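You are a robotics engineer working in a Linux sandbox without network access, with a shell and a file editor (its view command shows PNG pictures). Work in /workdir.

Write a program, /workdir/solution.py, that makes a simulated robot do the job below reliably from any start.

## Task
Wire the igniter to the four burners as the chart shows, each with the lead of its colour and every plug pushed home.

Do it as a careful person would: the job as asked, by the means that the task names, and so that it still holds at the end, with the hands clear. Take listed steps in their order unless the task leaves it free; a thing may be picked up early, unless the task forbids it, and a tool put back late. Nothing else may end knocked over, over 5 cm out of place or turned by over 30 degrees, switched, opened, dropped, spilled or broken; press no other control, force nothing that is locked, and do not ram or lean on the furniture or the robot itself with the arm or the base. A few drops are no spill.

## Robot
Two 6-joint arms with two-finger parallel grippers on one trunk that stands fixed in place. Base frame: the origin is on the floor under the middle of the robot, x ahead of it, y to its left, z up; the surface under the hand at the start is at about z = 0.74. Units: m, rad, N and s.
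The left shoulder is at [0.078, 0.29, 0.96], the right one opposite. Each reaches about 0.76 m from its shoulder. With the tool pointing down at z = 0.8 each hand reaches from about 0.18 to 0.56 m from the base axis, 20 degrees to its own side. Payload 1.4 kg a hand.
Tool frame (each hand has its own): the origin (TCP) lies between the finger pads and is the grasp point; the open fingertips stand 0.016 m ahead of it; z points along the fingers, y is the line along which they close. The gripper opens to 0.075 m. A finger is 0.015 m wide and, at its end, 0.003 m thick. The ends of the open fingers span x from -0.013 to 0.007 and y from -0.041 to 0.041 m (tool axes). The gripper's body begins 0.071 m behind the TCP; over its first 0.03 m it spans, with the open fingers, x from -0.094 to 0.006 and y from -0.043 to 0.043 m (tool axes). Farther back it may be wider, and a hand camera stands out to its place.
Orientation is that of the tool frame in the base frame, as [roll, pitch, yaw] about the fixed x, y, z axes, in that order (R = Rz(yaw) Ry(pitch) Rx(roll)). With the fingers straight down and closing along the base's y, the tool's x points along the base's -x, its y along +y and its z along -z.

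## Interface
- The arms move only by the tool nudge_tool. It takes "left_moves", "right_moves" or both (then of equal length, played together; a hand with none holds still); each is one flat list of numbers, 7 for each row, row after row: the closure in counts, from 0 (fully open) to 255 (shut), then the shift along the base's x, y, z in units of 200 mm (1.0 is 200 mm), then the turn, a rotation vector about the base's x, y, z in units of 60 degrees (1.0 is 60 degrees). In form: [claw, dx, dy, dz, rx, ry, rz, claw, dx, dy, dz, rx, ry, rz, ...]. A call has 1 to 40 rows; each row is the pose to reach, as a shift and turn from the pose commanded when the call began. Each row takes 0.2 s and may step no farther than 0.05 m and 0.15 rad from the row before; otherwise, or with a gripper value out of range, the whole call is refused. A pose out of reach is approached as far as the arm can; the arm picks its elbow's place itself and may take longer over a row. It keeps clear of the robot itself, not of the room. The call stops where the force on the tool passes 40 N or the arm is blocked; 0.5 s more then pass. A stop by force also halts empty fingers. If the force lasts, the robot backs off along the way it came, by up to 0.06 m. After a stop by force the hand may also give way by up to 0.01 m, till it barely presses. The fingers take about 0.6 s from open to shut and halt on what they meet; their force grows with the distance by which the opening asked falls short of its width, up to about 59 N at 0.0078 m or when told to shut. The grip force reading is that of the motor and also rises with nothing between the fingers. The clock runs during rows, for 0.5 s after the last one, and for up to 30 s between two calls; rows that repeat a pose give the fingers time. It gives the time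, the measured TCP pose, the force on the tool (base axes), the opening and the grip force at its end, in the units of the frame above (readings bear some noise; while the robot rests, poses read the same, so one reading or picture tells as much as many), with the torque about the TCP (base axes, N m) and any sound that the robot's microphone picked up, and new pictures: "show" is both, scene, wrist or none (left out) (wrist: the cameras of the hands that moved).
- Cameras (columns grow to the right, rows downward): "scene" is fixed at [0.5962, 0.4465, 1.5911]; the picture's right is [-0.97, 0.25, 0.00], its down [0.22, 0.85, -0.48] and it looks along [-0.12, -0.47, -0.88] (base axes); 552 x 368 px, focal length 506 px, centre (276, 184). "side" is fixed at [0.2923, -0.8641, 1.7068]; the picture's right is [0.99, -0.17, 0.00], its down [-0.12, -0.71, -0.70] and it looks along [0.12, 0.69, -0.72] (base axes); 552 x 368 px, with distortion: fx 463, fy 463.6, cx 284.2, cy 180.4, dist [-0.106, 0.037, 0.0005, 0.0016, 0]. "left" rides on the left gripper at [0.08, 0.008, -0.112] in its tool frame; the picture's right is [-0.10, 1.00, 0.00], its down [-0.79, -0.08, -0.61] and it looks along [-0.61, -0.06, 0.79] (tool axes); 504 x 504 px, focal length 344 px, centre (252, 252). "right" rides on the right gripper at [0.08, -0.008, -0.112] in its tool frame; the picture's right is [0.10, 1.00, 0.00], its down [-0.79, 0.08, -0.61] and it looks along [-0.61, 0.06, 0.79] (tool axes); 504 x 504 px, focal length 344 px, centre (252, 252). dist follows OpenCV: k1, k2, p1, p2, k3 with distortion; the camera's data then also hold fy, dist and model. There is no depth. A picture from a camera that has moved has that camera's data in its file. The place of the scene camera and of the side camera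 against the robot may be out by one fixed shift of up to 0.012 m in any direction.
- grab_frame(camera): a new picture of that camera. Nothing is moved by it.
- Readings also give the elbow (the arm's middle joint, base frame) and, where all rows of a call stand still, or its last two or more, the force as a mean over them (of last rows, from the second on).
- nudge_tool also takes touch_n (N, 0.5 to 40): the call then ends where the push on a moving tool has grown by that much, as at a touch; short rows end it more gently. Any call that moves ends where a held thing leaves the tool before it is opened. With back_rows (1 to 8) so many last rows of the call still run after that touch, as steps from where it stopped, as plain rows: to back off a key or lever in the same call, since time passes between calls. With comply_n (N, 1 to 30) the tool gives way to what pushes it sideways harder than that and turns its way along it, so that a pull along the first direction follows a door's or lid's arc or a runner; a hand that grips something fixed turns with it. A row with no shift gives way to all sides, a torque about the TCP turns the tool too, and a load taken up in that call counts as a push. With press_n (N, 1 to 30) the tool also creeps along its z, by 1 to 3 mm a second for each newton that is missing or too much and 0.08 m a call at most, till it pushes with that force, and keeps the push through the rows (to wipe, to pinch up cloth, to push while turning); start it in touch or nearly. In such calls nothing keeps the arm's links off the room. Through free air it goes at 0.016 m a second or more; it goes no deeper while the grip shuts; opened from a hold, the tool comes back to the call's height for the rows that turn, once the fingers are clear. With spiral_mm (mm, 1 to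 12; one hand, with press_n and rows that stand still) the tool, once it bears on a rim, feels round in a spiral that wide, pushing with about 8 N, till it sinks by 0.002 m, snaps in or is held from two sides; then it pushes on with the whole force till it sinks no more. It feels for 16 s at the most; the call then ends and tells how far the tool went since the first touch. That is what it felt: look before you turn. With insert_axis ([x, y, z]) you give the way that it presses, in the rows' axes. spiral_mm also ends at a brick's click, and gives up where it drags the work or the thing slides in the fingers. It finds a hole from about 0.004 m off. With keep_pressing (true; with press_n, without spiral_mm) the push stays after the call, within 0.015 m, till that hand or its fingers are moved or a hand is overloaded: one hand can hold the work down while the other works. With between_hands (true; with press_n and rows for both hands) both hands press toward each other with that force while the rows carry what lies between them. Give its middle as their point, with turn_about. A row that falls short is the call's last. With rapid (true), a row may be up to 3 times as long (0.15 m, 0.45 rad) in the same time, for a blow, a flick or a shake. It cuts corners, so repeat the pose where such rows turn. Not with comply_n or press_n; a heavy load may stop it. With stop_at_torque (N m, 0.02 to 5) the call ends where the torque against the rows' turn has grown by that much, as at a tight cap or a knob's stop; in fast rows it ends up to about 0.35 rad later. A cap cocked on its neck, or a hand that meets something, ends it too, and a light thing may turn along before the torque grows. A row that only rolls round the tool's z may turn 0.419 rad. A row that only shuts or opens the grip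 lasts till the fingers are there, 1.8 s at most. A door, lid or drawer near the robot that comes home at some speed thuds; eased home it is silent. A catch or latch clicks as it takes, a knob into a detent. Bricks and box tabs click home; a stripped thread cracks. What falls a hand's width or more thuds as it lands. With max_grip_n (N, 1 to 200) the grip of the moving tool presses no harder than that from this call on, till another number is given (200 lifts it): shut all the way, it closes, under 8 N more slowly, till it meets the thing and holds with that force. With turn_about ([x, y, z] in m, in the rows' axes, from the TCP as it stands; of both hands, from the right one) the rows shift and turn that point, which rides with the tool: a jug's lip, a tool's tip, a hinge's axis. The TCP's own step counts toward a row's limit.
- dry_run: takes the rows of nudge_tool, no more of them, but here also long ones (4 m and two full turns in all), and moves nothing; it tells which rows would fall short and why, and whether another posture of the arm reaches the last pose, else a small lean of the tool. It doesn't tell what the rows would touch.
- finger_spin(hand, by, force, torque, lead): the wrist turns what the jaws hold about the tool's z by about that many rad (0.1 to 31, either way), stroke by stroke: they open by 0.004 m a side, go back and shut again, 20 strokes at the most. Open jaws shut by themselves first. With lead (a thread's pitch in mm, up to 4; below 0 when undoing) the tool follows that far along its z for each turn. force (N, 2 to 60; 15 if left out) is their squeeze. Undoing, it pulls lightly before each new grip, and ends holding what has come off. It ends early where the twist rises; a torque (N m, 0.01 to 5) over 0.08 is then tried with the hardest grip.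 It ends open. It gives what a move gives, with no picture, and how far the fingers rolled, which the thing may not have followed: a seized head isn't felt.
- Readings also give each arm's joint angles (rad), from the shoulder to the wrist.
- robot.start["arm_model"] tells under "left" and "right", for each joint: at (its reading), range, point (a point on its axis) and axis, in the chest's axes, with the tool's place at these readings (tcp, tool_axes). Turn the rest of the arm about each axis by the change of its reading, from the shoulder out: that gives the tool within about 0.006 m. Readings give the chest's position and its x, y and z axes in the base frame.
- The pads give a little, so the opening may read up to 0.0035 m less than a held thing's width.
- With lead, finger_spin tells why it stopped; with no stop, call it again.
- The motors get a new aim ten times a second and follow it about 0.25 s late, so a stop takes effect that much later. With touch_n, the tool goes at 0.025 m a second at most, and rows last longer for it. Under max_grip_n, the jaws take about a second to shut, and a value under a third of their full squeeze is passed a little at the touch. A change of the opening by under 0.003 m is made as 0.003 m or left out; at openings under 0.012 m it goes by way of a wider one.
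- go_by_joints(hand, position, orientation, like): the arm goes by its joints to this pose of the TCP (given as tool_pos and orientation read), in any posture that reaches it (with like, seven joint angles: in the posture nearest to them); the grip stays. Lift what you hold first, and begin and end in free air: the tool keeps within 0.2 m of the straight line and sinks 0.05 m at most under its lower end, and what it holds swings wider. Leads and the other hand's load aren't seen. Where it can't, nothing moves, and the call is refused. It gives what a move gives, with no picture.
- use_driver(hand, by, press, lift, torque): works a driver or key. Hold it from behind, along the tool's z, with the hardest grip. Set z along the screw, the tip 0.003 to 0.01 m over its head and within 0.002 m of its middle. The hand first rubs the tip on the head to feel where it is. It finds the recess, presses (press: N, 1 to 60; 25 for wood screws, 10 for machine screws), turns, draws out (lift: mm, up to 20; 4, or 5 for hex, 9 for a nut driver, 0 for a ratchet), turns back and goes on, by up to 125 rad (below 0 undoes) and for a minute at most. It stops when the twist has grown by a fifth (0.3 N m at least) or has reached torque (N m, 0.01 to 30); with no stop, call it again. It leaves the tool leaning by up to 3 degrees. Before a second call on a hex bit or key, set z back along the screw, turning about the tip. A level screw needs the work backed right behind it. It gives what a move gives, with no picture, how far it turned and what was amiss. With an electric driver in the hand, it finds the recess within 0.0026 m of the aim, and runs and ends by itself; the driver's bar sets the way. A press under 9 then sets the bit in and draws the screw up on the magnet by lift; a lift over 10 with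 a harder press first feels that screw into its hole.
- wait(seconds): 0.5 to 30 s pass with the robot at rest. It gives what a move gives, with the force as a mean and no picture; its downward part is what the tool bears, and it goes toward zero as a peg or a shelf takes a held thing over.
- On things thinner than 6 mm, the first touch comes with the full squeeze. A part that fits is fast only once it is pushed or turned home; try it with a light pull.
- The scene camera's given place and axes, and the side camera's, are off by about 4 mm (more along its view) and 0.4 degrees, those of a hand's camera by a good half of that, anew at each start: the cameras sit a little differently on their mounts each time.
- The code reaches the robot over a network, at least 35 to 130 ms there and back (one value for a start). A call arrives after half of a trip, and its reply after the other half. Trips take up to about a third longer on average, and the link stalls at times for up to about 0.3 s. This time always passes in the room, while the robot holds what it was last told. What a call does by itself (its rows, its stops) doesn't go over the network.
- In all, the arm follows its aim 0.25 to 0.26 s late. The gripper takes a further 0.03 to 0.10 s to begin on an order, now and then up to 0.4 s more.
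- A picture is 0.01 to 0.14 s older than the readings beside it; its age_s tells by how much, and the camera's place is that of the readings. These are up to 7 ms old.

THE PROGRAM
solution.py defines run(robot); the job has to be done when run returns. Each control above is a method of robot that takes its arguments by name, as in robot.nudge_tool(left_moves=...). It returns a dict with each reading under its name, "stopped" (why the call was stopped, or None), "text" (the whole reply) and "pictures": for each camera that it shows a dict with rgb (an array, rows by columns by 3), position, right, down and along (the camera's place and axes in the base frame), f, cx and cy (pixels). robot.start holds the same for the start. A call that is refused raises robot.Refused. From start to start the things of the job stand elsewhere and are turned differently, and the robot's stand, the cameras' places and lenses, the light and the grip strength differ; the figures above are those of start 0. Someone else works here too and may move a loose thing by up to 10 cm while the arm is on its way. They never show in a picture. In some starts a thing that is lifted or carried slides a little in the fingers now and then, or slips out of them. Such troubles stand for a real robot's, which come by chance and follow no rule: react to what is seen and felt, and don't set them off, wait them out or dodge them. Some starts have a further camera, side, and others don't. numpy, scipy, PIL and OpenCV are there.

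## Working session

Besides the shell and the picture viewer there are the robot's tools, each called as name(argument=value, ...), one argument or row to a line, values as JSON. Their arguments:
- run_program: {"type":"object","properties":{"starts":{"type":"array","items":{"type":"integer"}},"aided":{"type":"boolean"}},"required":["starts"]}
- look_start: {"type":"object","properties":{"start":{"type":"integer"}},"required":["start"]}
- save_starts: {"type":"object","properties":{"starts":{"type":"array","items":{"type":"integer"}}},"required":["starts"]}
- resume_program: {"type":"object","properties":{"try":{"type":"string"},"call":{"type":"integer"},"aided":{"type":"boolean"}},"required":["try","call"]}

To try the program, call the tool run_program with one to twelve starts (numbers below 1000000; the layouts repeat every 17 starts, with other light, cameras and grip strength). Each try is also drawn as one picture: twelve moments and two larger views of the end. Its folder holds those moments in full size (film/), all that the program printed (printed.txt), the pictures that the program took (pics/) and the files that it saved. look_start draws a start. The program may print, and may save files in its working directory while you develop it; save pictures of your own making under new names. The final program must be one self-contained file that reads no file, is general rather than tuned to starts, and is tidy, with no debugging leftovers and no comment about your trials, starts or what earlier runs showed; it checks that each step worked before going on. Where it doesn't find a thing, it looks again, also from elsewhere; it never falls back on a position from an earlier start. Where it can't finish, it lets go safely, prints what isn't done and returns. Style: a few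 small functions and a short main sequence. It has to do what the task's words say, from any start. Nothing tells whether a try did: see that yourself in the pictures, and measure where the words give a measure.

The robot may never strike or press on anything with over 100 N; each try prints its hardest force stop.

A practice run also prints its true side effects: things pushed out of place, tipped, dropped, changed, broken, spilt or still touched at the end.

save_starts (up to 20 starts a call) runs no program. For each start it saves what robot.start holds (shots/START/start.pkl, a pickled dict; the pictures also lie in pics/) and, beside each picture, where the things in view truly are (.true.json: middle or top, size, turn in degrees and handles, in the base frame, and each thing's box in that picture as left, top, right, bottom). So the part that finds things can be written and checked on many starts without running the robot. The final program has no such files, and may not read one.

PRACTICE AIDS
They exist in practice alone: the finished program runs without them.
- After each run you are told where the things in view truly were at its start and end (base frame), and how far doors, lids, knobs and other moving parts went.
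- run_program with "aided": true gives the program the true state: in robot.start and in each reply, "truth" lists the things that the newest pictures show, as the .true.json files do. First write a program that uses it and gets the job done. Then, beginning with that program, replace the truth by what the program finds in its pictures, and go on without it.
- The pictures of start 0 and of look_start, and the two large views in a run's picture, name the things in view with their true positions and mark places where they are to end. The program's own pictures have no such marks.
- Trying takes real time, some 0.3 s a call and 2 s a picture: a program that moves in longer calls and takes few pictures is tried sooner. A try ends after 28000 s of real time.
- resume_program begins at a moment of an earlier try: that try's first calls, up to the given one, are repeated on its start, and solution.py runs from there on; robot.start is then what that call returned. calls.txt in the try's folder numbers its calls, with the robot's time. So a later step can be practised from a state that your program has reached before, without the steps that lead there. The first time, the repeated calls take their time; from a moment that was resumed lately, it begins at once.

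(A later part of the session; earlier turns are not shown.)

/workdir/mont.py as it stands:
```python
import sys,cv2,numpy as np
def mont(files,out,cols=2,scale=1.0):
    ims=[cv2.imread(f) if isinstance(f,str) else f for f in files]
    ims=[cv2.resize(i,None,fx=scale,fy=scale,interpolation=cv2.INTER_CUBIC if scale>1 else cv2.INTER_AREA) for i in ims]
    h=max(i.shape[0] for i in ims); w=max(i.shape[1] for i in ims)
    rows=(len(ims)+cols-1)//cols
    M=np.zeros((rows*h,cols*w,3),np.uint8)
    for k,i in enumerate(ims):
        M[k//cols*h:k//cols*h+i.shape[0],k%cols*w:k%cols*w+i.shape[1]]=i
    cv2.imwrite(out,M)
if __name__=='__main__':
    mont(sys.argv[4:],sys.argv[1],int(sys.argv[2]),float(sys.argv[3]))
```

```bash
cd /workdir && cat part2.py part3.py
```

```text
# Arms

class Arm:
    """One arm, moved by its joint angles through a model that is fitted to what its camera sees."""

    JOINTS = [0, 1, 3, 4, 5, 6]
    STIFFNESS = np.array([80, 80, 80, 9.5, 10, 10])
    STICTION = np.array([4, 10, -16, 12, 3, 5]) * 1e-3
    PLAY = np.array([.0018, 0, 0, 0, 0, 0])
    OPEN = .075
    PARKED = np.array([-.3, -.1, 1.8, 1.35, 1.57, -.3])
    # The model's unknowns: the rail's place and turn, the joints' offsets, their sag under the
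    # hand's weight, the hand's shift and turn, and the play that this weight takes up in the wrist.
    USUAL = np.r_[.5, 0, .776, 0, np.zeros(6), .04, 0, 0, np.zeros(6), .0035]
    SPREAD = np.r_[.3, .3, .01, .2, [.035] * 6, .03, .03, .05, [.0015] * 3, [.004] * 3, .0015]

    def __init__(self, robot, side):
        self.robot, self.side, self.reply = robot, side, robot.start
        self.outward = 1 if side == 'left' else -1
        model, picture = robot.start['arm_model'][side], robot.start['pictures'][side]
        chest = frame(robot.start['chest position'])
        chest[:3, :3] = np.transpose(robot.start['chest axes'])
        self.zero, self.limits, points, axes = (np.array(model[key])[self.JOINTS] for key in ('at', 'range', 'point', 'axis'))
        self.points = carry(chest, points)
        self.axes = axes / np.linalg.norm(axes, axis=1)[:, None] @ chest[:3, :3].T
        self.tool = chest @ frame(model['tcp'], cv2.Rodrigues(np.transpose(model['tool_axes']))[0])
        camera_axes = np.transpose([picture[key] for key in ('right', 'down', 'along')])
        self.mount = np.linalg.inv(self.reading()) @ frame(picture['position'], cv2.Rodrigues(camera_axes)[0])
        self.model, self.sightings = self.USUAL.copy(), {}
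        self.command, self.opening, self.slack = self.measured(), self.OPEN, 0

    def reading(self):
        roll, pitch, yaw = self.reply[self.side + '_orientation']
        return frame(self.reply[self.side + '_tool_pos'], Z * yaw) @ frame(turn=Y * pitch) @ frame(turn=X * roll)

    def width(self):
        return self.reply[self.side + '_gripper_width']

    def chain(self, q):
        """The tool's pose as the robot reckons it, in the base frame, and its Jacobian."""
        pose, axes, points = np.eye(4), [], []
        for axis, point, angle in zip(self.axes, self.points, q - self.zero):
            axes.append(pose[:3, :3] @ axis)
            points.append(pose[:3, :3] @ point + pose[:3, 3])
            step = frame(turn=axis * angle)
            step[:3, 3] = point - step[:3, :3] @ point
            pose = pose @ step
        pose = pose @ self.tool
        return pose, np.vstack([np.cross(axes, pose[:3, 3] - points).T, np.transpose(axes)])

    def torques(self, q, force, point):
        """The joint torques for a force (base axes) at a point of the tool."""
        pose, jacobian = self.chain(q)
        return np.r_[force, np.cross(pose[:3, :3] @ point, force)] @ jacobian

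    def pose(self, q=None, model=None):
        """The tool's true pose in the rail's frame."""
        q, model = self.measured() if q is None else q, self.model if model is None else model
        load = self.torques(q, -Z, (-.044, 0, -.11))
        sag = np.r_[0, load[1:4] * model[10:13], np.tanh(load[4] / .005) * model[19], 0]
        rail = frame(model[:3], Z * model[3])
        return np.linalg.inv(rail) @ self.chain(q + model[4:10] + sag)[0] @ frame(model[13:16], model[16:19])

    def solve(self, error, q):
        """Newton's method on the joints; None where the error doesn't vanish."""
        weights = np.array([1, 1, 1, .2, .2, .2])
        for _ in range(20):
            rest, jacobian = error(q) * weights, self.chain(q)[1] * weights[:, None]
            if np.linalg.norm(rest) < 3e-5:
                return q
            step = np.linalg.solve(jacobian.T @ jacobian + 1e-5 * np.eye(6), jacobian.T @ rest)
            q = q + step * min(1, .5 / np.abs(step).max())
        return None

    def measured(self):
        """The joint angles, from the tool's pose, which is read more finely than they are."""
        rough, reading = np.array(self.reply[self.side + '_joint angles'])[self.JOINTS], self.reading()
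        q = self.solve(lambda q: gap(self.chain(q)[0], reading), rough)
        return rough if q is None else q

    def angles(self, pose, near=(.3, .6, 1.4, .9, 1.57, 0), margin=.02):
        """The joint angles for a true pose, or None where it is out of reach."""
        q = self.solve(lambda q: gap(self.pose(q), pose), np.array(near))
        return q if q is not None and (np.abs(q - self.limits.mean(1)) < np.ptp(self.limits, axis=1) / 2 - margin).all() else None

    def reaches(self, *poses):
        return all(self.angles(pose, margin=.06) is not None for pose in poses)

    def play(self, path, opening=None, **options):
        """Runs through a list of joint angles; tells whether it got to the end."""
        self.opening = self.opening if opening is None else opening
        claw = round(255 * (1 - self.opening / self.OPEN))
        for first in range(0, len(path), 40):
            part, origin = path[first:first + 40], self.chain(self.command)[0]
            rows = [np.r_[claw, gap(origin, self.chain(q)[0]) / np.repeat([.2, np.pi / 3], 3)] for q in part]
            for turn in np.diff([q[0] for q in [self.command] + part]):
                self.slack = np.clip(self.slack - turn / .008, -1, 1)
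            self.reply = self.robot.nudge_tool(**{self.side + '_moves': np.ravel(rows).tolist()}, **options)
            self.command = self.measured() if self.reply['stopped'] else part[-1]
            if self.reply['stopped']:
                return False
        return True

    def line(self, start, end, step=.035):
        """Evenly spaced joint angles from start to end."""
        move = gap(self.chain(start)[0], self.chain(end)[0])
        rows = max(np.linalg.norm(move[:3]) / step, np.linalg.norm(move[3:]) / .11, np.abs(end - start).max() / .11)
        return list(np.linspace(start, end, int(rows) + 2)[1:])

    def straight(self, start, end, step):
        """Joint angles from start to end that keep the tool on a straight line where it can be."""
        guide, path = self.line(start, end, .07)[1::2], [start]
        places = np.linspace(self.pose(start)[:3, 3], self.pose(end)[:3, 3], len(self.line(start, end, .07)) + 1)[2::2]
        for q, place in zip(guide, places):
            pose = self.pose(q)
            pose[:3, 3] = place
            straight = self.angles(pose, q)
            path += self.line(path[-1], q if straight is None else straight, step)
        return path[1:] + self.line(path[-1], end, step)

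    def pushing(self, pose, force):
        """The command under which the soft joints push along x with this force at this pose."""
        q = self.angles(pose, self.command)
        if q is None:
            raise Setback('the socket is out of reach')
        return q + self.torques(q, frame(turn=Z * self.model[3])[:3, 0] * force, (0, 0, .016)) / self.STIFFNESS

    def dither(self, q, rows):
        """A dying shake about q, which frees the joints from their friction."""
        return [q + self.STICTION * 2 * (1 - i / rows) * (-1) ** i for i in range(rows + 1)]

    def go(self, *poses, opening=None, step=.035, shake=0):
        """Goes through these poses; `shake` rows of dither bring the tool closer to the last."""
        path = [self.command]
        for pose in poses:
            q = self.angles(pose, path[-1])
            q = self.angles(pose) if q is None else q
            if q is None:
                raise Setback('a pose is out of reach')
            path += self.straight(path[-1], q, step)
        if not self.play(path[1:] + (self.dither(q, shake) if shake else []), opening):
            raise Setback(self.reply['stopped'])

    def settle(self, *poses, within, **options):
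        """Goes through these poses in free air, and makes up for what it falls short of the last."""
        self.go(*poses, shake=8, **options)
        for _ in range(2):
            if np.linalg.norm(gap(poses[-1], self.pose()) * np.repeat([1, .1], 3)) > within:
                log('  resync', (gap(poses[-1], self.pose()) * 1e3).round(1))  # dev
                self.command = self.measured()
                self.go(poses[-1], shake=8)

    def grip(self, opening):
        self.play([self.command] * 4, opening)

    def holds(self):
        return self.opening == 0 and self.width() > .002

    def park(self):
        if not np.array_equal(self.command, self.PARKED):
            self.play(self.straight(self.command, self.PARKED, .04))

    def look(self):
        self.play([self.command], show='wrist')
        return View(self, self.reply['pictures'][self.side])

    def find_mount(self, views):
        """Corrects the camera's place on the hand by where it sees the open fingertips."""
        tips = [[.006, side * (self.width() / 2 + .0018), .016] for side in (-1, 1)]
        pixels = [fingertip(views, guess) for guess in views[0].project(tips, self.mount)]
        fit = least_squares(lambda shift: (views[0].project(tips, frame(shift) @ self.mount) - pixels).ravel(), np.zeros(3))
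        self.mount = frame(fit.x) @ self.mount
        log(self.side, 'mount', fit.x * 1e3, fit.fun.round(1))  # dev

    def calibrate(self, view, rings):
        """Adds a picture's sockets to those seen so far, and fits the model to all of them."""
        if not rings:
            return
        self.sightings[view] = rings

        def residuals(x):
            model = self.USUAL + x * self.SPREAD
            misses = [view.project(SOCKETS[list(rings)], self.pose(view.q, model) @ self.mount) - list(rings.values())
                      for view, rings in self.sightings.items()]
            return np.r_[np.ravel(np.concatenate(misses)) / .6, x]

        before = np.abs(view.project(SOCKETS[list(rings)]) - list(rings.values())).max()  # dev
        fit = least_squares(residuals, (self.model - self.USUAL) / self.SPREAD, x_scale='jac', ftol=1e-3, max_nfev=15)
        self.model = self.USUAL + fit.x * self.SPREAD
        for view in self.sightings:
            view.camera = self.pose(view.q) @ self.mount
        log(f'  calibrate {list(rings)} before {before:.1f} rms {np.sqrt(np.mean(fit.fun[:-20] ** 2)) * .6:.2f}')  # dev


# Getting to know the rail

OUTLOOKS = [(0, 0), (-.06, .08), (.04, -.1), (.06, .12)]


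def survey_pose(arm, shift=(0, 0)):
    return view_pose([shift[0] - .14, (.2 + shift[1]) * arm.outward, LYING], .41, 0, 64)


def sight_rail(arm, view):
    """Fits the arm's model to the sockets in a picture; tells whether the igniter was in it."""
    rings = orange_rings(view)
    if rings is not None:
        arm.calibrate(view, dict(zip(IGNITER, rings)))
        arm.calibrate(view, match_rings(view))
    return rings is not None


def learn(arm):
    """Finds the rail, and how the arm and its camera truly stand to it."""
    views = [arm.look()]
    for x, y in product((-.17, -.24), (0, .13, -.13)):
        if arm.reaches(hand_pose([x, y, .22], 0, 20)):
            arm.go(hand_pose([x, y, .22], 0, 20))
            views.append(arm.look())
            if orange_rings(views[-1]) is not None:
                break
    else:
        raise Setback('the igniter is nowhere to be seen')
    arm.find_mount(views + [View(arm, arm.robot.start['pictures'][arm.side])])
    sight_rail(arm, views[-1])
    for y, reach, yaw, dip in ((0, .26, 0, 48), (0, .25, -42, 42), (0, .24, 25, 36), (.06, .22, 0, 28)):
        pose = view_pose(Y * y * arm.outward, reach, yaw * arm.outward, dip)
        if arm.reaches(pose):
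            arm.go(pose, opening=0)
            sight_rail(arm, arm.look())
        else: log('  unreachable', y, yaw)  # dev
    arm.go(survey_pose(arm))
    sight_rail(arm, arm.look())
    arm.park()
    log(arm.model)  # dev


def read_wiring(arms):
    labels = socket_labels([sighting for arm in arms for sighting in arm.sightings.items()])
    for dip, y, arm in product((27, 33, 21), (0, .08), arms):
        pose = view_pose([.16, y * arm.outward, .09], .41, 0, dip)
        if arm.reaches(pose):
            arm.go(pose)
            read_chart.dev = None  # dev
            wiring = read_chart(arm.look(), labels)
            log('chart', dip, y, arm.side, wiring, read_chart.dev and read_chart.dev[3])  # dev
            arm.park()
            if wiring:
                return wiring
    raise Setback('the chart is not readable')


def survey(arms, shift):
    """Looks over the mat with both hands."""
    views = []
    for arm in arms:
        if arm.reaches(survey_pose(arm, shift)):
            arm.go(survey_pose(arm, shift), opening=0)
            views.append(arm.look())
            arm.park()
    return views


def loose_plugs(views, colours, boxes):
    """A loose plug for each entry in this list of colours, as far as the pictures show them."""
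    plugs = []
    for colour in sorted(set(colours)):
        seen = [(distance(plug.pose, view.camera) - plug.share / 2, plug) for view in views for plug in find_plugs(view, colour, boxes)]
        for _, plug in sorted(seen, key=lambda entry: entry[0]):
            if not any(same(plug, other) for other in plugs) and [other.colour for other in plugs].count(colour) < colours.count(colour):
                plugs.append(plug)
    log('survey', REC.n, ' '.join(f'{p.colour[0]}({p.pose[0, 3] * 1e3:.0f},{p.pose[1, 3] * 1e3:.0f},{heading(p.pose):.0f}) {p.share:.2f}' for p in plugs), 'MISSING' * (len(colours) - len(plugs)))  # dev
    return plugs


# Planning: a grasp's style is the hand's tilt along the plug, its lean to one side and its skew.

GRASP_OPENING = .024
TRAVEL = .09
TILT = 41
PLUGGING = list(product((TILT, TILT - 6), (0, 10, -10, 18, -18, 25, -25), (0, 12, -12)))
SHIFTING = PLUGGING + list(product((25, 10), (0, 15, -15, 25, -25), (0, 180)))
# What a grasp has to reckon with: the fixed things, the other loose plugs and the jobs that failed.
Scene = namedtuple('Scene', 'fixed plugs failures')
Job = namedtuple('Job', 'arm plug style socket')


def hand_points():
    """Points on the half-open fingers, the gripper's body and the camera, in the tool's frame."""
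    def block(low, high):
        return list(product(*(np.linspace(a, b, int((b - a) / .014) + 2) for a, b in zip(low, high))))

    points = block((-.094, -.043, -.13), (.006, .043, -.07)) + block((.006, -.025, -.13), (.098, .025, -.094))
    for z, side in product(np.linspace(-.07, .016, 15), (-1, 1)):
        y = side * (GRASP_OPENING / 2 + np.interp(z, [-.055, -.03, -.011, .016], [.027, .015, .007, .002]))
        points += [(x, y, z) for x in np.linspace(.81 * z - .019, .006, 7)]
    return np.array(points)


HAND = hand_points()


def heading(pose):
    return np.degrees(np.arctan2(pose[1, 0], pose[0, 0]))


def same(plug, other, within=.018):
    return plug.colour == other.colour and distance(plug.pose, other.pose) < within


def obstacles(plugged):
    return RAIL + [PLUGGED + SOCKETS[socket] for socket in plugged]


def clearance(poses, boxes):
    points = np.concatenate([carry(pose, HAND) for pose in poses])
    return min((np.linalg.norm(points - points.clip(*box), axis=1).min() for box in boxes), default=1)


def grasp_pose(plug, style):
    """The fingers' lowest corners come beside the plug, just high enough to pass over a cable."""
    tilt, lean, skew = style
    droop = np.clip(-np.degrees(plug[2, 0]), 0, 20) * (skew != 180)
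    corner = frame(plug[:3, 3]) @ turned(Z, heading(plug) + skew) @ frame([-.005 * tilt / TILT, 0, -.003])
    return corner @ turned(X, lean) @ hand_pose((0, 0, 0), 0, tilt - droop) @ frame([-.006, 0, -.016])


def usual_hold(style):
    """Where a plug comes to sit in the tool's frame, once the fingers have squared it."""
    tilt, lean, skew = style
    return np.linalg.inv(frame(Z * abs(lean) * 1e-4) @ grasp_pose(np.eye(4), (tilt, 0, 180 * (skew == 180))))


def backed(pose, length):
    return pose @ frame(-Z * length)


def raised(pose):
    return frame(Z * max(TRAVEL - pose[2, 3], 0)) @ pose


def approach(plug, style):
    """The way in to a plug: overhead, down, along the fingers."""
    grasp = grasp_pose(plug, style)
    return [raised(backed(grasp, .05) @ turned(Y, 10)), backed(grasp, .05), backed(grasp, .025), grasp]


def fits(plug, style, boxes):
    way = approach(plug, style)
    return clearance(way + [frame(Z * .03) @ way[1]], boxes) > .003


def at_socket(socket, hold, offset):
    """The hand's pose with the plug at this offset from home."""
    return frame(SOCKETS[socket] + offset - X * .013) @ np.linalg.inv(hold)


def awkwardness(plug, style, scene):
    """Counts against a grasp: slant, missing the plug's faces, other plugs, and having failed before."""
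    tilt, lean, skew = style
    grasp = grasp_pose(plug.pose, style)
    askew = np.degrees(np.arccos(min(np.abs(grasp[:3, 1] @ plug.pose[:3, 1:3]).max(), 1)))
    others = [np.percentile(carry(other.pose, BODY), [0, 100], axis=0) for other in scene.plugs if not same(plug, other)]
    failed = sum(same(plug, job.plug) and abs(job.style[1] - lean) < 9 for job in scene.failures)
    return TILT - tilt + abs(lean) + abs(skew) + 3 * max(askew - 20, 0) + 40 * (clearance([grasp], others) < .001) + 15 * failed


def find_job(arms, plug, socket, scene):
    """The plainest grasp that an arm can carry through to this socket, or with None to move the plug."""
    styles = [style for style in (SHIFTING if socket is None else PLUGGING) if fits(plug.pose, style, scene.fixed)]
    styles.sort(key=lambda style: awkwardness(plug, style, scene))
    for style, arm in product(styles, sorted(arms, key=lambda arm: arm.outward * plug.pose[1, 0])):
        ending = [] if socket is None else [at_socket(socket, usual_hold(style), offset) for offset in (X * .01, [-.04, 0, .075])]
        if arm.reaches(*approach(plug.pose, style)[::-1], *ending):
            return Job(arm, plug, style, socket)
    return None


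def plan(arms, wanted, scene):
    """The next thing to do: plug in a plug that bars no other, or else move one to a better place."""
    def free(plug, boxes):
        return any(fits(plug.pose, style, boxes) for style in PLUGGING)

    plugs = sorted(scene.plugs, key=lambda plug: (sum(same(plug, job.plug, .03) for job in scene.failures), -plug.pose[0, 3]))
    for plug in plugs:
        others = [other for other in plugs if other is not plug and free(other, scene.fixed)]
        sockets = sorted((socket for socket in wanted if wanted[socket] == plug.colour), key=lambda socket: socket * plug.pose[1, 0])
        jobs = [job for socket in sockets if (job := find_job(arms, plug, socket, scene))]
        for job in jobs:
            if all(free(other, scene.fixed + obstacles([job.socket])) for other in others):
                return job
        if not jobs and (job := find_job(arms, plug, None, scene)):
            return job
    return next(filter(None, (find_job(arms, plug, None, scene) for plug in plugs)), None)


def clear_spot(arm, plug, hold, scene, views):
    """A pose on bare mat, near this plug and off the rail, where it can be put down and taken again."""
    def bare(spot):
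        return max(view.rectify(view.masks['mat'], spot[:3, 3], spot[:3, 0] * .002, spot[:3, 1] * .002, (14, 10)).mean() for view in views)

    spots = [frame([x, y, LYING]) @ turned(Z, yaw) for x in (-.085, -.11, -.135, -.16)
             for y in np.arange(-.27, .28, .03) for yaw in (0, 30, -30, 60, -60, 85, -85)]
    spots.sort(key=lambda spot: distance(spot, plug) + .03 * np.linalg.norm(gap(spot, plug)[3:]) + .6 * (1 - bare(spot)))
    for spot in spots:
        hand = spot @ np.linalg.inv(hold)
        if (fits(spot, PLUGGING[0], obstacles(range(8))) and clearance([hand], scene.fixed) > .005
                and arm.reaches(hand, raised(hand), *approach(spot, PLUGGING[0]))):
            return spot
    raise Setback('there is no place to put the plug')


# Handling

def look_again(job, scene):
    """Looks at the plug from overhead, and fits the job to how it lies now."""
    job.arm.settle(approach(job.plug.pose, job.style)[0], within=.004, opening=GRASP_OPENING)
    view = job.arm.look()
    for plug in find_plugs(view, job.plug.colour, []):
        if same(plug, job.plug) and (fitted := find_job([job.arm], plug, job.socket, scene)):
            log('  above', desc(plug.pose), round(plug.share, 2), fitted.style); show(view, plug, 'above')  # dev
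            return fitted
    show(view, job.plug, 'LOST')  # dev
    raise Setback('the plug is no longer there')


def take(arm, plug, style):
    """Closes in on a plug by sight, grips it and lifts it."""
    arm.go(*approach(plug.pose, style)[:3], step=.025, shake=6)
    view = arm.look()
    plug = fit_plug(view, plug.colour, plug.pose, LOOSE)
    log('  near', desc(plug.pose), round(plug.share, 2)); show(view, plug, 'near')  # dev
    if plug.share < .24:
        raise Setback('the plug is no longer there')
    way = approach(plug.pose, style)
    arm.go(way[-1], step=.012, shake=8)
    log('  off', (gap(way[-1], arm.pose()) * 1e3).round(1))  # dev
    arm.grip(0)
    log('  width', arm.width())  # dev
    if not .0095 < arm.width() < .0138:
        show(arm.look(), plug, 'WIDTH')  # dev
        arm.grip(GRASP_OPENING)
        raise Setback('the fingers did not close on the plug alone')
    arm.go(way[1], raised(way[1]), step=.025)


def measure_hold(arm, colour, usual):
    """Where the plug sits in the tool's frame. The sockets in the picture refine the arm's model."""
    view = arm.look()
    arm.calibrate(view, match_rings(view))
    hand = arm.pose(view.q)
    plug = fit_plug(view, colour, hand @ usual, HELD)
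    log('  hold', REC.n, desc(np.linalg.inv(hand @ usual) @ plug.pose), round(plug.share, 2), 'w', arm.width(), truth(colour)); show(view, plug, 'hold')  # dev
    if not arm.holds() or plug.share < .3:
        raise Setback('the plug is not in the fingers')
    return np.linalg.inv(hand) @ plug.pose


def enter(arm, socket, hold, aside):
    """Sets the pin on the socket's mouth without force, and then lets a light push draw it in."""
    arm.settle(at_socket(socket, hold, aside - X * .015), within=.002)
    log('  aimed', desc(frame(-SOCKETS[socket]) @ arm.pose() @ hold))  # dev
    for depth in (-.008, -.003):
        arm.go(at_socket(socket, hold, aside + X * depth), shake=8)
    light = arm.pushing(at_socket(socket, hold, aside - X * .004), 4)
    arm.play(arm.line(arm.command, light, .005) + arm.dither(light, 4))
    log('  light', round((arm.pose() @ hold)[0, 3] * 1e3 + 13, 1), desc(frame(-SOCKETS[socket]) @ arm.pose() @ hold), arm.reply[arm.side + '_wrist_force'])  # dev


def push_home(arm, socket, hold):
    """Pushes, listens for the snap and tries the plug with a light pull; tells whether it is fast."""
    home, snapped = at_socket(socket, hold, 0), False
    for force in (20, 24, 28):
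        hard, rest, pull = (arm.pushing(home, push) for push in (force, 0, -4))
        arm.play(arm.line(arm.command, hard, .015) + arm.line(hard, rest, .02))
        snapped = snapped or 'snap' in (arm.reply.get('heard') or '')
        log('  hard', force, round(gap(home, arm.pose())[0] * 1e3, 1), arm.reply.get('heard'), arm.reply[arm.side + '_wrist_force'])  # dev
        arm.play(arm.line(arm.command, pull, .015) + arm.dither(pull, 4))
        depth = gap(home, arm.pose())[0]
        log('  pull', round(depth * 1e3, 1), arm.reply.get('heard'), arm.reply[arm.side + '_wrist_force'])  # dev
        if arm.holds() and depth > (-.008 if snapped else -.001):
            arm.play(arm.line(arm.command, arm.pushing(home, 2)))
            return True
        if depth < -.013:
            break
    return False


def plug_in(arm, colour, usual, socket):
    arm.go(raised(at_socket(socket, usual, [-.04, .03 * arm.outward, 0])))
    for side, aside in ((arm.outward, 0), (-arm.outward, -.002), (arm.outward, .002)):
        arm.go(at_socket(socket, usual, [-.04, .03 * side, .035]))
        hold = measure_hold(arm, colour, usual)
        arm.settle(at_socket(socket, hold, [-.025, 0, .015]), at_socket(socket, hold, X * -.02), within=.002)
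        hold = measure_hold(arm, colour, usual)
        enter(arm, socket, hold, Z * aside)
        if push_home(arm, socket, hold):
            return
        arm.go(at_socket(socket, hold, X * -.04), step=.015)
    raise Setback('the plug does not go home')


def put_down(arm, hold, spot):
    hand = frame(Z * .002) @ spot @ np.linalg.inv(hold)
    arm.go(raised(arm.pose(arm.command)), raised(hand))
    arm.go(hand, step=.02, shake=4)


def let_go(arm):
    """Opens the fingers a little, draws them off along themselves and parks the arm."""
    arm.grip(GRASP_OPENING)
    pose = arm.pose()
    if pose[2, 3] < TRAVEL - .02:
        for way in ([backed(pose, .04), raised(backed(pose, .04))], [raised(pose)], [frame(Z * .04) @ pose]):
            if arm.reaches(*way):
                with suppress(Setback):
                    arm.go(*way, step=.025)
                break
    arm.park()


def carry_out(job, scene, views):
    """Plugs a plug in, or else puts it down in a clear spot; tells whether it is plugged in."""
    log('JOB', job.arm.side, job.plug.colour, desc(job.plug.pose), job.style, job.socket)  # dev
    try:
        job = look_again(job, scene)
        take(job.arm, job.plug, job.style)
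        if job.socket is not None:
            plug_in(job.arm, job.plug.colour, usual_hold(job.style), job.socket)
            return True
    except Setback as setback:
        print(f'{job.plug.colour} plug: {setback}')
        log('SETBACK', setback)  # dev
    if job.arm.holds():
        with suppress(Setback):
            hold = usual_hold(job.style)
            put_down(job.arm, hold, clear_spot(job.arm, job.plug.pose, hold, scene, views))
    return False


def wire_up(arms, wiring):
    """Plugs in one plug after another, each after a fresh look. Gives the sockets that are done."""
    plugged, failures, idle = set(), [], 0
    while len(failures) < 7 and idle < len(OUTLOOKS):
        views = survey(arms, OUTLOOKS[idle])
        if plugged & {socket for view in views for socket in match_rings(view)}: log('REVOKED', plugged, [list(match_rings(view)) for view in views])  # dev
        plugged -= {socket for view in views for socket in match_rings(view)}
        wanted = {socket: colour for socket, colour in wiring.items() if socket not in plugged}
        if not wanted:
            break
        scene = Scene(obstacles(plugged), loose_plugs(views, list(wanted.values()), obstacles(plugged)), failures)
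        job = plan(arms, wanted, scene)
        idle = 0 if job else idle + 1
        if job:
            if carry_out(job, scene, views):
                plugged.add(job.socket)
            else:
                failures.append(job)
            let_go(job.arm)
    return plugged


def run(robot):
    arms = [Arm(robot, 'left'), Arm(robot, 'right')]
    try:
        for arm in arms:
            arm.park()
        for arm in arms:
            learn(arm)
        wiring = read_wiring(arms)
        plugged = wire_up(arms, wiring)
    except (Setback, robot.Refused) as setback:
        print(f'Not done: {setback}')
        log('NOT DONE', setback)  # dev
        for arm in arms:
            let_go(arm)
        return
    for socket in sorted(wiring.keys() - plugged):
        print(f'Not done: socket {socket + 1} from the left has no {wiring[socket]} plug')
```

```bash
cd /workdir && ls runs | tail -15; ls runs/022_start55; cat runs/022_start55/printed.txt; cat harness.py stub.py dbg.py
```

```text
020_start44
020_start45
021_start35
022_start46
022_start47
022_start48
022_start49
022_start50
022_start51
022_start52
022_start53
022_start54
022_start55
022_start56
022_start57
calls.txt
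dbg.png
film
film.png
log.txt
pics
printed.txt
rec.pkl
solution.py
blue plug: the plug is no longer there
blue plug: the plug is no longer there
blue plug: the plug does not go home
red plug: the plug is no longer there
red plug: the plug is no longer there
red plug: the plug is no longer there
red plug: the plug is no longer there
Not done: socket 2 from the left has no red plug
Not done: socket 3 from the left has no red plug
"""Development only: records calls, replays them offline or in front of a resumed run."""
import pickle, os, sys, time, traceback, builtins, numpy as np, cv2
np.set_printoptions(suppress=True, linewidth=220, precision=4)
OUT=[None]
def log(*a):
    print(*a, file=OUT[0] or sys.stdout, flush=True)
def pack(r):
    r=dict(r)
    if r.get('pictures'):
        r['pictures']={k:{**p,'rgb':cv2.imencode('.png',p['rgb'],[cv2.IMWRITE_PNG_COMPRESSION,1])[1]} for k,p in r['pictures'].items()}
    return r
def unpack(r):
    r=dict(r)
    if r.get('pictures'):
        r['pictures']={k:{**p,'rgb':cv2.imdecode(p['rgb'],cv2.IMREAD_UNCHANGED)} for k,p in r['pictures'].items()}
    return r
def load(run):
    f=open(f'/workdir/runs/{run}/rec.pkl','rb'); L=[]
    while True:
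        try: L.append(pickle.load(f))
        except EOFError: return L
class End(BaseException): pass
class Refused(Exception): pass
class Rec:
    def __init__(s, robot, past=None):
        s.robot=robot; s.past=past or []; s.n=0; s.Refused=robot.Refused if robot else Refused
        s.f=open('rec.pkl','wb') if robot else None
        s.start=unpack(s.past[0][2]) if s.past else robot.start
        s.last=s.start; s.dump(('start',{},pack(s.start)))
    def dump(s,x):
        if s.f: pickle.dump(x,s.f); s.f.flush()
    def __getattr__(s,name):
        def call(**k):
            s.n+=1
            if s.n<len(s.past):
                r=unpack(s.past[s.n][2])
                if s.past[s.n][0]!=name: log('REPLAY MISMATCH',s.n,name,s.past[s.n][0])
            elif s.robot is None: raise End()
            else:
                try: r=getattr(s.robot,name)(**k)
                except s.robot.Refused as e:
                    log('REFUSED',e); s.n-=1; raise
            s.dump((name,k,pack(r))); s.last=r
            extra=[x for x in r['text'].split('\n') if not x.startswith(('left_','right_','chest','t:','left joints','right joints','taken','stops so far'))]
            if extra and name!='grab_frame': log(f'  [{s.n}] t={r.get("t")}',' | '.join(extra)[:330])
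            return r
        return call
def run(robot, main, resume=None):
    OUT[0]=open('log.txt','w'); t=time.time()
    R=Rec(robot, load(resume[0])[:resume[1]+1] if resume else None)
    builtins.log=log; builtins.REC=R
    try: main(R)
    except Exception:
        log(traceback.format_exc()); print(traceback.format_exc()[-600:])
    log('END calls',R.n,'t',R.last.get('t'),'real',round(time.time()-t),'cpu',round(time.process_time()))
def replay(run, main, upto=None):
    R=Rec(None, load(run)[:upto+1 if upto else None]); builtins.log=log; builtins.REC=R
    try: main(R)
    except End: pass
    return R
import sys; sys.path.insert(0, '/workdir')
import harness, core, dbg
def run(robot): harness.run(robot, core.run)
import cv2,numpy as np,core,pickle,builtins,os
from mont import mont
if not hasattr(builtins,'log'): builtins.log=lambda *a:None
np.set_printoptions(suppress=True, linewidth=220, precision=4)
def draw(view,pose,im=None,scale=1,col=(255,0,255)):
    im=cv2.resize(view.rgb[...,::-1],None,fx=scale,fy=scale,interpolation=cv2.INTER_CUBIC) if im is None else im
    for part in (core.BODY,np.array([[.013,0,0],[.023,0,0],[.023,0,1e-4]])):
        h=cv2.convexHull(np.float32(view.project(core.carry(pose,part))))
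        cv2.polylines(im,[np.int32(((h+.5)*scale-.5)*16)],True,col,1,cv2.LINE_AA,4)
    return im
def crop(view,pose,half=50,scale=4,extra=(),text=''):
    im=draw(view,pose,None,scale)
    for p in extra: cv2.circle(im,tuple(np.int32(((view.project(p).clip(-999,999)+.5)*scale-.5)*16)),40,(0,255,255),1,cv2.LINE_AA,4)
    c=(view.project(pose[:3,3])*scale).astype(int); h=half*scale
    im=cv2.copyMakeBorder(im,h,h,h,h,cv2.BORDER_CONSTANT); c=c.clip(0,504*scale)
    return cv2.putText(im[c[1]:c[1]+2*h,c[0]:c[0]+2*h].copy(),text,(2,12),0,.42,(0,255,255),1)
def desc(p):
    a=p[:3,0]; return f"({p[0,3]*1e3:.1f},{p[1,3]*1e3:.1f},{p[2,3]*1e3:.1f}|y{np.degrees(np.arctan2(a[1],a[0])):.0f} p{np.degrees(np.arcsin(a[2])):.0f} r{np.degrees(np.arcsin(p[2,1])):.0f})"
def cached(n):
    st,d=pickle.load(open(f'/workdir/cache/{n}.pkl','rb'))
    class Rb: start=st
    arms=[]; f=f'/workdir/cache/m{n}.pkl'; M=pickle.load(open(f,'rb')) if os.path.exists(f) else {}
    for side in('left','right'):
        a=core.Arm(Rb,side); a.all=[]
        if side in M: a.model[:19],a.mount=M[side]
        else: a.find_mount([core.View(a,st['pictures'][side])]); a.model[:13]=d[side]['model'][:13]
        for q,rgb,marks in d[side]['views']:
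            a.measured=lambda q=q:q
            v=core.View(a,{**st['pictures'][side],'rgb':rgb}); a.all.append(v)
            if marks is not None and len(marks[0]): a.sightings[v]={int(np.abs(core.SOCKETS[:,1]-p[1]).argmin()):x for p,x in zip(*marks)}
        del a.measured
        if side not in M:
            v=list(a.sightings)[-1]; a.calibrate(v,a.sightings[v]); M[side]=a.model,a.mount; pickle.dump(M,open(f,'wb'))
            for v in a.all: v.camera=a.pose(v.q)@a.mount
        arms.append(a)
    return arms
SHOWN=[]
def show(view,plug,tag):
    half=int(np.clip(.028*view.focal/core.distance(plug.pose,view.camera),30,80))
    im=crop(view,plug.pose,half,3,extra=core.SOCKETS); im=cv2.resize(im,(220,220),interpolation=cv2.INTER_AREA)
    SHOWN.append(cv2.putText(im,f'{REC.n} {tag} {plug.share:.2f}',(2,12),0,.42,(0,255,255),1))
    if REC.robot: mont(SHOWN,'dbg.png',8)
builtins.show=show; builtins.desc=desc
def truth(col,near=None):
    return [(np.round(np.array(t['centre'])*1e3).astype(int).tolist(),t['yaw'],t['tilt']) for t in REC.last.get('truth',[]) if t['name']==col+' lead plug']
builtins.truth=truth
def dataset(batch='020',tags=None):
    import glob
    for f in sorted(glob.glob(f'/workdir/cache/v{batch}_*.pkl')):
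        for d in pickle.load(open(f,'rb')):
            if tags is None or d['tag'] in tags:
                d['rgb']=cv2.imdecode(d['picture']['rgb'],cv2.IMREAD_UNCHANGED); yield d
class _A:
    slack=0;PLAY=0;mount=np.eye(4)
    def measured(s): return 0
    def pose(s,q): return np.eye(4)
def asview(d):
    v=core.View(_A(),{**d['picture'],'rgb':d['rgb']}); v.camera=d['camera']; return v
def truepos(d):
    o=np.array([.48 if d['rail'][0]<.505 else .53,round(d['rail'][1]/.05)*.05,.776])
    return [(t['name'].split()[0],np.array(t['centre'])-o,t['tilt']-90) for t in d['truth'] if t['name'].endswith('plug')]
```

```bash
cd /workdir && cut -c1-200 runs/022_start55/log.txt | tail -130
```

```text
  light -2.3 (-15.3,-1.2,-0.2|y-0 p0 r-0) [-4.0, -0.3, -0.8]
  hard 20 -0.9 None [0.0, -0.4, -1.9]
  pull -23.8 None [-0.4, -0.1, 0.8]
  calibrate [0, 3, 4] before 1.0 rms 0.23
  hold 184 (-1.1,0.5,1.3|y-0 p1 r-0) 0.6 w 0.0119 [([421, -3, 808], -90.0, 90), ([300, -216, 746], -141.0, 90)]
  resync [-0.8 -1.7 -0.9 -4.6  2.6 -1.8]
  calibrate [4] before 0.4 rms 0.23
  hold 187 (-1.2,0.5,1.4|y-0 p1 r-1) 0.76 w 0.0119 [([443, -30, 777], -90.0, 89), ([300, -216, 746], -141.0, 90)]
  aimed (-27.7,1.2,-1.4|y0 p0 r0)
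  light -1.8 (-14.8,-1.0,-1.0|y-0 p1 r-0) [-7.0, -2.3, -0.2]
  hard 20 -0.3 None [1.6, 1.7, -1.8]
  pull -23.4 None [-2.9, -1.5, 0.8]
  calibrate [3, 4] before 0.4 rms 0.23
  hold 196 (-1.4,0.5,1.4|y-0 p1 r-0) 0.7 w 0.0119 [([422, -57, 813], -90.0, 90), ([300, -218, 746], -144.0, 90)]
  calibrate [4] before 0.2 rms 0.23
  hold 198 (-1.1,0.5,1.3|y-0 p1 r-0) 0.73 w 0.0119 [([443, -29, 777], -90.0, 89), ([299, -218, 746], -141.0, 90)]
  aimed (-27.9,0.0,1.6|y0 p0 r0)
  light -2.2 (-15.2,-1.0,0.1|y-0 p0 r-0) [-1.8, 1.0, -1.3]
  [203] t=525.1 heard: snap
  hard 20 3.3 snap [2.3, 1.8, -1.0]
  pull 1.1 None [4.6, -0.1, -0.7]
survey 214 b(-138,-276,-89) 0.85 b(-105,112,76) 0.57 y(-181,-170,-56) 1.03 
JOB right blue (-137.9,-275.5,-29.4|y-89 p1 r7) (41, 0, 0) 4
  above (-139.1,-280.8,-31.2|y-89 p-1 r0) 0.84 (41, 0, 0)
  near (-138.9,-281.7,-29.4|y-89 p1 r-1) 0.96
  off [ 0.1  1.1  0.7 -2.6 -7.5  0.7]
  width 0.0118
  calibrate [4, 7] before 0.6 rms 0.24
  hold 224 (-0.4,0.3,0.1|y-0 p1 r0) 0.66 w 0.0118 [([372, 63, 749], -15.0, 90), ([424, -100, 815], -90.0, 91)]
  hold 226 (-0.4,0.3,0.2|y-0 p1 r-0) 0.79 w 0.0118 [([372, 63, 749], -15.0, 90), ([444, -70, 777], -90.0, 89)]
  aimed (-28.6,0.4,-0.4|y0 p0 r-0)
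  light -2.2 (-15.2,-1.5,-0.5|y-0 p1 r-0) [-4.7, -1.1, 1.6]
  [231] t=597.0 heard: snap
  hard 20 2.4 snap [1.9, -0.2, -4.9]
  pull 1.1 None [5.5, 0.3, -2.3]
survey 242 b(-104,113,75) 0.59 y(-181,-170,-56) 1.04 
JOB right yellow (-180.8,-169.6,-28.7|y-56 p-1 r2) (41, 0, 0) 7
  above (-178.1,-175.6,-32.0|y-57 p3 r-2) 0.86 (41, 0, 0)
  near (-179.3,-174.5,-28.7|y-56 p0 r0) 0.91
  off [ 0.6  1.2  0.9 -2.1 -7.1 -1.1]
  width 0.0118
  calibrate [7] before 0.8 rms 0.24
  hold 252 (-0.9,0.5,0.1|y-0 p-0 r-0) 0.64 w 0.0118 [([467, -30, 776], -90.0, 90), ([424, -263, 815], -90.0, 90)]
  hold 254 (-0.2,0.4,-0.2|y-0 p-0 r-0) 0.75 w 0.0118 [([467, -30, 776], -90.0, 90), ([444, -235, 776], -90.0, 90)]
  aimed (-27.8,1.1,0.4|y0 p-0 r0)
  light -2.4 (-15.4,-0.6,-0.2|y-0 p0 r-0) [-2.8, -0.2, -1.9]
  [259] t=669.6 heard: snap
  hard 20 3.3 snap [5.1, -0.2, -7.0]
  pull 1.4 None [7.4, -0.2, -3.3]
survey 270 b(-104,112,75) 0.54 
JOB right blue (-103.9,112.4,-29.2|y75 p-1 r-4) (41, 10, 0) 0
SETBACK the plug is no longer there
survey 280 b(-104,112,75) 0.57 
JOB right blue (-103.9,112.5,-29.2|y75 p-1 r-4) (41, -10, 0) 0
  above (-104.0,116.3,-33.1|y74 p-1 r1) 0.49 (41, -10, 0)
  near (-104.7,116.7,-32.0|y76 p-5 r2) 0.65
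  off [ 3.4  4.5  5.3 18.9 -8.9  1.8]
  width 0.0119
  [287] t=741.9 heard: pop
  calibrate [0] before 1.0 rms 0.25
  hold 290 (-4.9,0.5,-1.8|y-1 p6 r-0) 0.64 w 0.0118 [([419, 103, 813], -90.0, 96), ([467, -70, 776], -89.0, 90)]
  calibrate [1] before 1.1 rms 0.27
  hold 292 (-4.6,0.5,-1.8|y-1 p6 r-0) 0.53 w 0.0118 [([442, 136, 776], -89.0, 89), ([467, -70, 776], -89.0, 90)]
  resync [-0.2  5.2  0.5 17.6  1.4  7. ]
  aimed (-28.7,-0.1,-1.0|y-0 p-0 r0)
  [297] t=772.0 stopped in row 11 (right hand): the force on the tool passed its limit at 126 N (the readings are from after the stop); the commanded pose is now the measured one
  light 1.1 (-11.9,-0.7,-1.7|y-0 p1 r-0) [-0.1, 1.4, 1.3]
  hard 20 2.6 None [3.0, 3.1, -1.5]
  pull -1.8 None [3.3, 0.1, -1.1]
  hard 24 1.7 None [4.3, 5.4, -0.9]
  pull -1.7 None [3.4, -1.4, -1.4]
  hard 28 2.5 None [2.4, 3.0, 0.0]
  pull -1.9 None [3.5, -0.1, -0.7]
  calibrate [1] before 0.8 rms 0.27
  hold 306 (-4.1,0.6,-2.2|y-1 p6 r0) 0.74 w 0.0118 [([419, 161, 812], -90.0, 95), ([467, -70, 776], -90.0, 91)]
  resync [ 0.9 -2.5 -2.5 -5.6 -3.6 -6.4]
  calibrate [1] before 0.8 rms 0.28
  hold 309 (-4.4,0.5,-1.9|y-1 p6 r-0) 0.56 w 0.0118 [([442, 134, 777], -89.0, 89), ([467, -70, 776], -90.0, 91)]
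  aimed (-27.8,-0.9,-0.4|y0 p-0 r-0)
  light 0.2 (-12.8,-1.4,-1.4|y-0 p1 r-0) [-2.3, 1.9, 0.0]
  hard 20 2.4 None [4.2, 5.0, -0.3]
  pull -1.7 None [3.7, -0.2, 1.5]
  hard 24 1.0 None [3.5, 1.6, -3.1]
  pull -1.7 None [3.0, -0.9, -1.3]
  hard 28 1.1 None [4.3, 4.1, 0.4]
  pull -1.6 None [4.5, 1.7, 0.0]
  calibrate [0] before 2.6 rms 0.35
  hold 322 (-3.9,0.6,-2.2|y-1 p7 r-0) 0.61 w 0.0118 [([416, 110, 809], -90.0, 95), ([467, -70, 776], -90.0, 91)]
  resync [ 1.2  3.5  5.6 12.3 -4.2  0.8]
  resync [-2.1 -2.9 -5.5 -9.7 10.1  3.5]
  calibrate [1] before 1.0 rms 0.36
  hold 326 (-4.3,0.6,-2.2|y-1 p7 r-1) 0.62 w 0.0118 [([440, 136, 778], -89.0, 89), ([467, -70, 776], -90.0, 91)]
  aimed (-27.9,-0.3,2.4|y0 p-0 r-0)
  light -1.6 (-14.6,-1.4,4.4|y-0 p0 r-0) [-2.7, 0.1, -0.3]
  hard 20 -3.2 None [7.6, 6.0, -6.3]
  pull -24.8 None [-1.1, -2.4, -0.8]
SETBACK the plug does not go home
  [338] t=896.7 heard: pop
REVOKED {1, 2, 3, 4, 5, 6, 7} [[1, 2], [1, 2]]
survey 344 b(-162,80,77) 0.72 r(-16,-244,33) 0.66 MISSING
JOB right red (-15.9,-243.9,-30.0|y33 p-2 r-31) (41, -10, 0) 1
SETBACK the plug is no longer there
survey 354 b(-188,24,83) 0.77 r(-16,-263,-137) 0.92 r(4,-245,46) 0.92 
JOB right blue (-188.1,24.1,-28.5|y83 p1 r-5) (41, 0, 0) 0
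  above (-193.8,32.1,-32.5|y78 p0 r4) 0.58 (41, 0, 0)
  near (-193.8,32.1,-30.3|y77 p-2 r-0) 0.48
  off [  5.3   5.    6.8  24.2 -12.6  -0.2]
  width 0.0118
  calibrate [0, 1, 2] before 1.4 rms 0.39
  hold 364 (-1.0,0.5,-6.2|y-0 p1 r0) 0.35 w 0.0118 [([424, 104, 811], -90.0, 91), ([467, -70, 776], -89.0, 90)]
  resync [  1.   -3.5   0.2 -16.3  -1.3  -4.4]
  calibrate [1] before 1.3 rms 0.40
  hold 367 (-1.6,0.6,-5.9|y-1 p0 r0) 0.49 w 0.0118 [([443, 134, 776], -90.0, 89), ([467, -70, 776], -89.0, 90)]
  aimed (-28.5,0.9,-0.3|y0 p0 r0)
  light -1.6 (-14.6,-1.6,-0.4|y-0 p0 r0) [-3.7, -1.3, -0.9]
  [372] t=994.6 heard: snap
  hard 20 2.3 snap [2.0, -0.4, -1.8]
  pull -0.2 None [1.9, -4.7, -1.8]
survey 383 r(-24,-159,-30) 0.90 r(-60,-142,-17) 0.65 
JOB left red (-60.2,-142.5,-29.4|y-17 p-1 r23) (41, 0, 0) 2
SETBACK the plug is no longer there
survey 393 r(-24,-160,-30) 0.93 r(-44,-149,153) 0.65 
survey 399 r(-101,-240,164) 0.91 r(-123,-234,167) 0.77 
JOB right red (-100.6,-240.3,-29.4|y164 p0 r-19) (25, 0, 180) None
  resync [-3.2  4.6  1.4 17.7  2.7 -5.1]
SETBACK the plug is no longer there
survey 410 r(-201,-266,-68) 0.76 r(-41,-173,-6) 0.68 
JOB right red (-41.0,-173.3,-29.9|y-6 p-1 r10) (41, 18, 0) 2
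SETBACK the plug is no longer there
END calls 414 t 1116.8 real 2073 cpu 192
```

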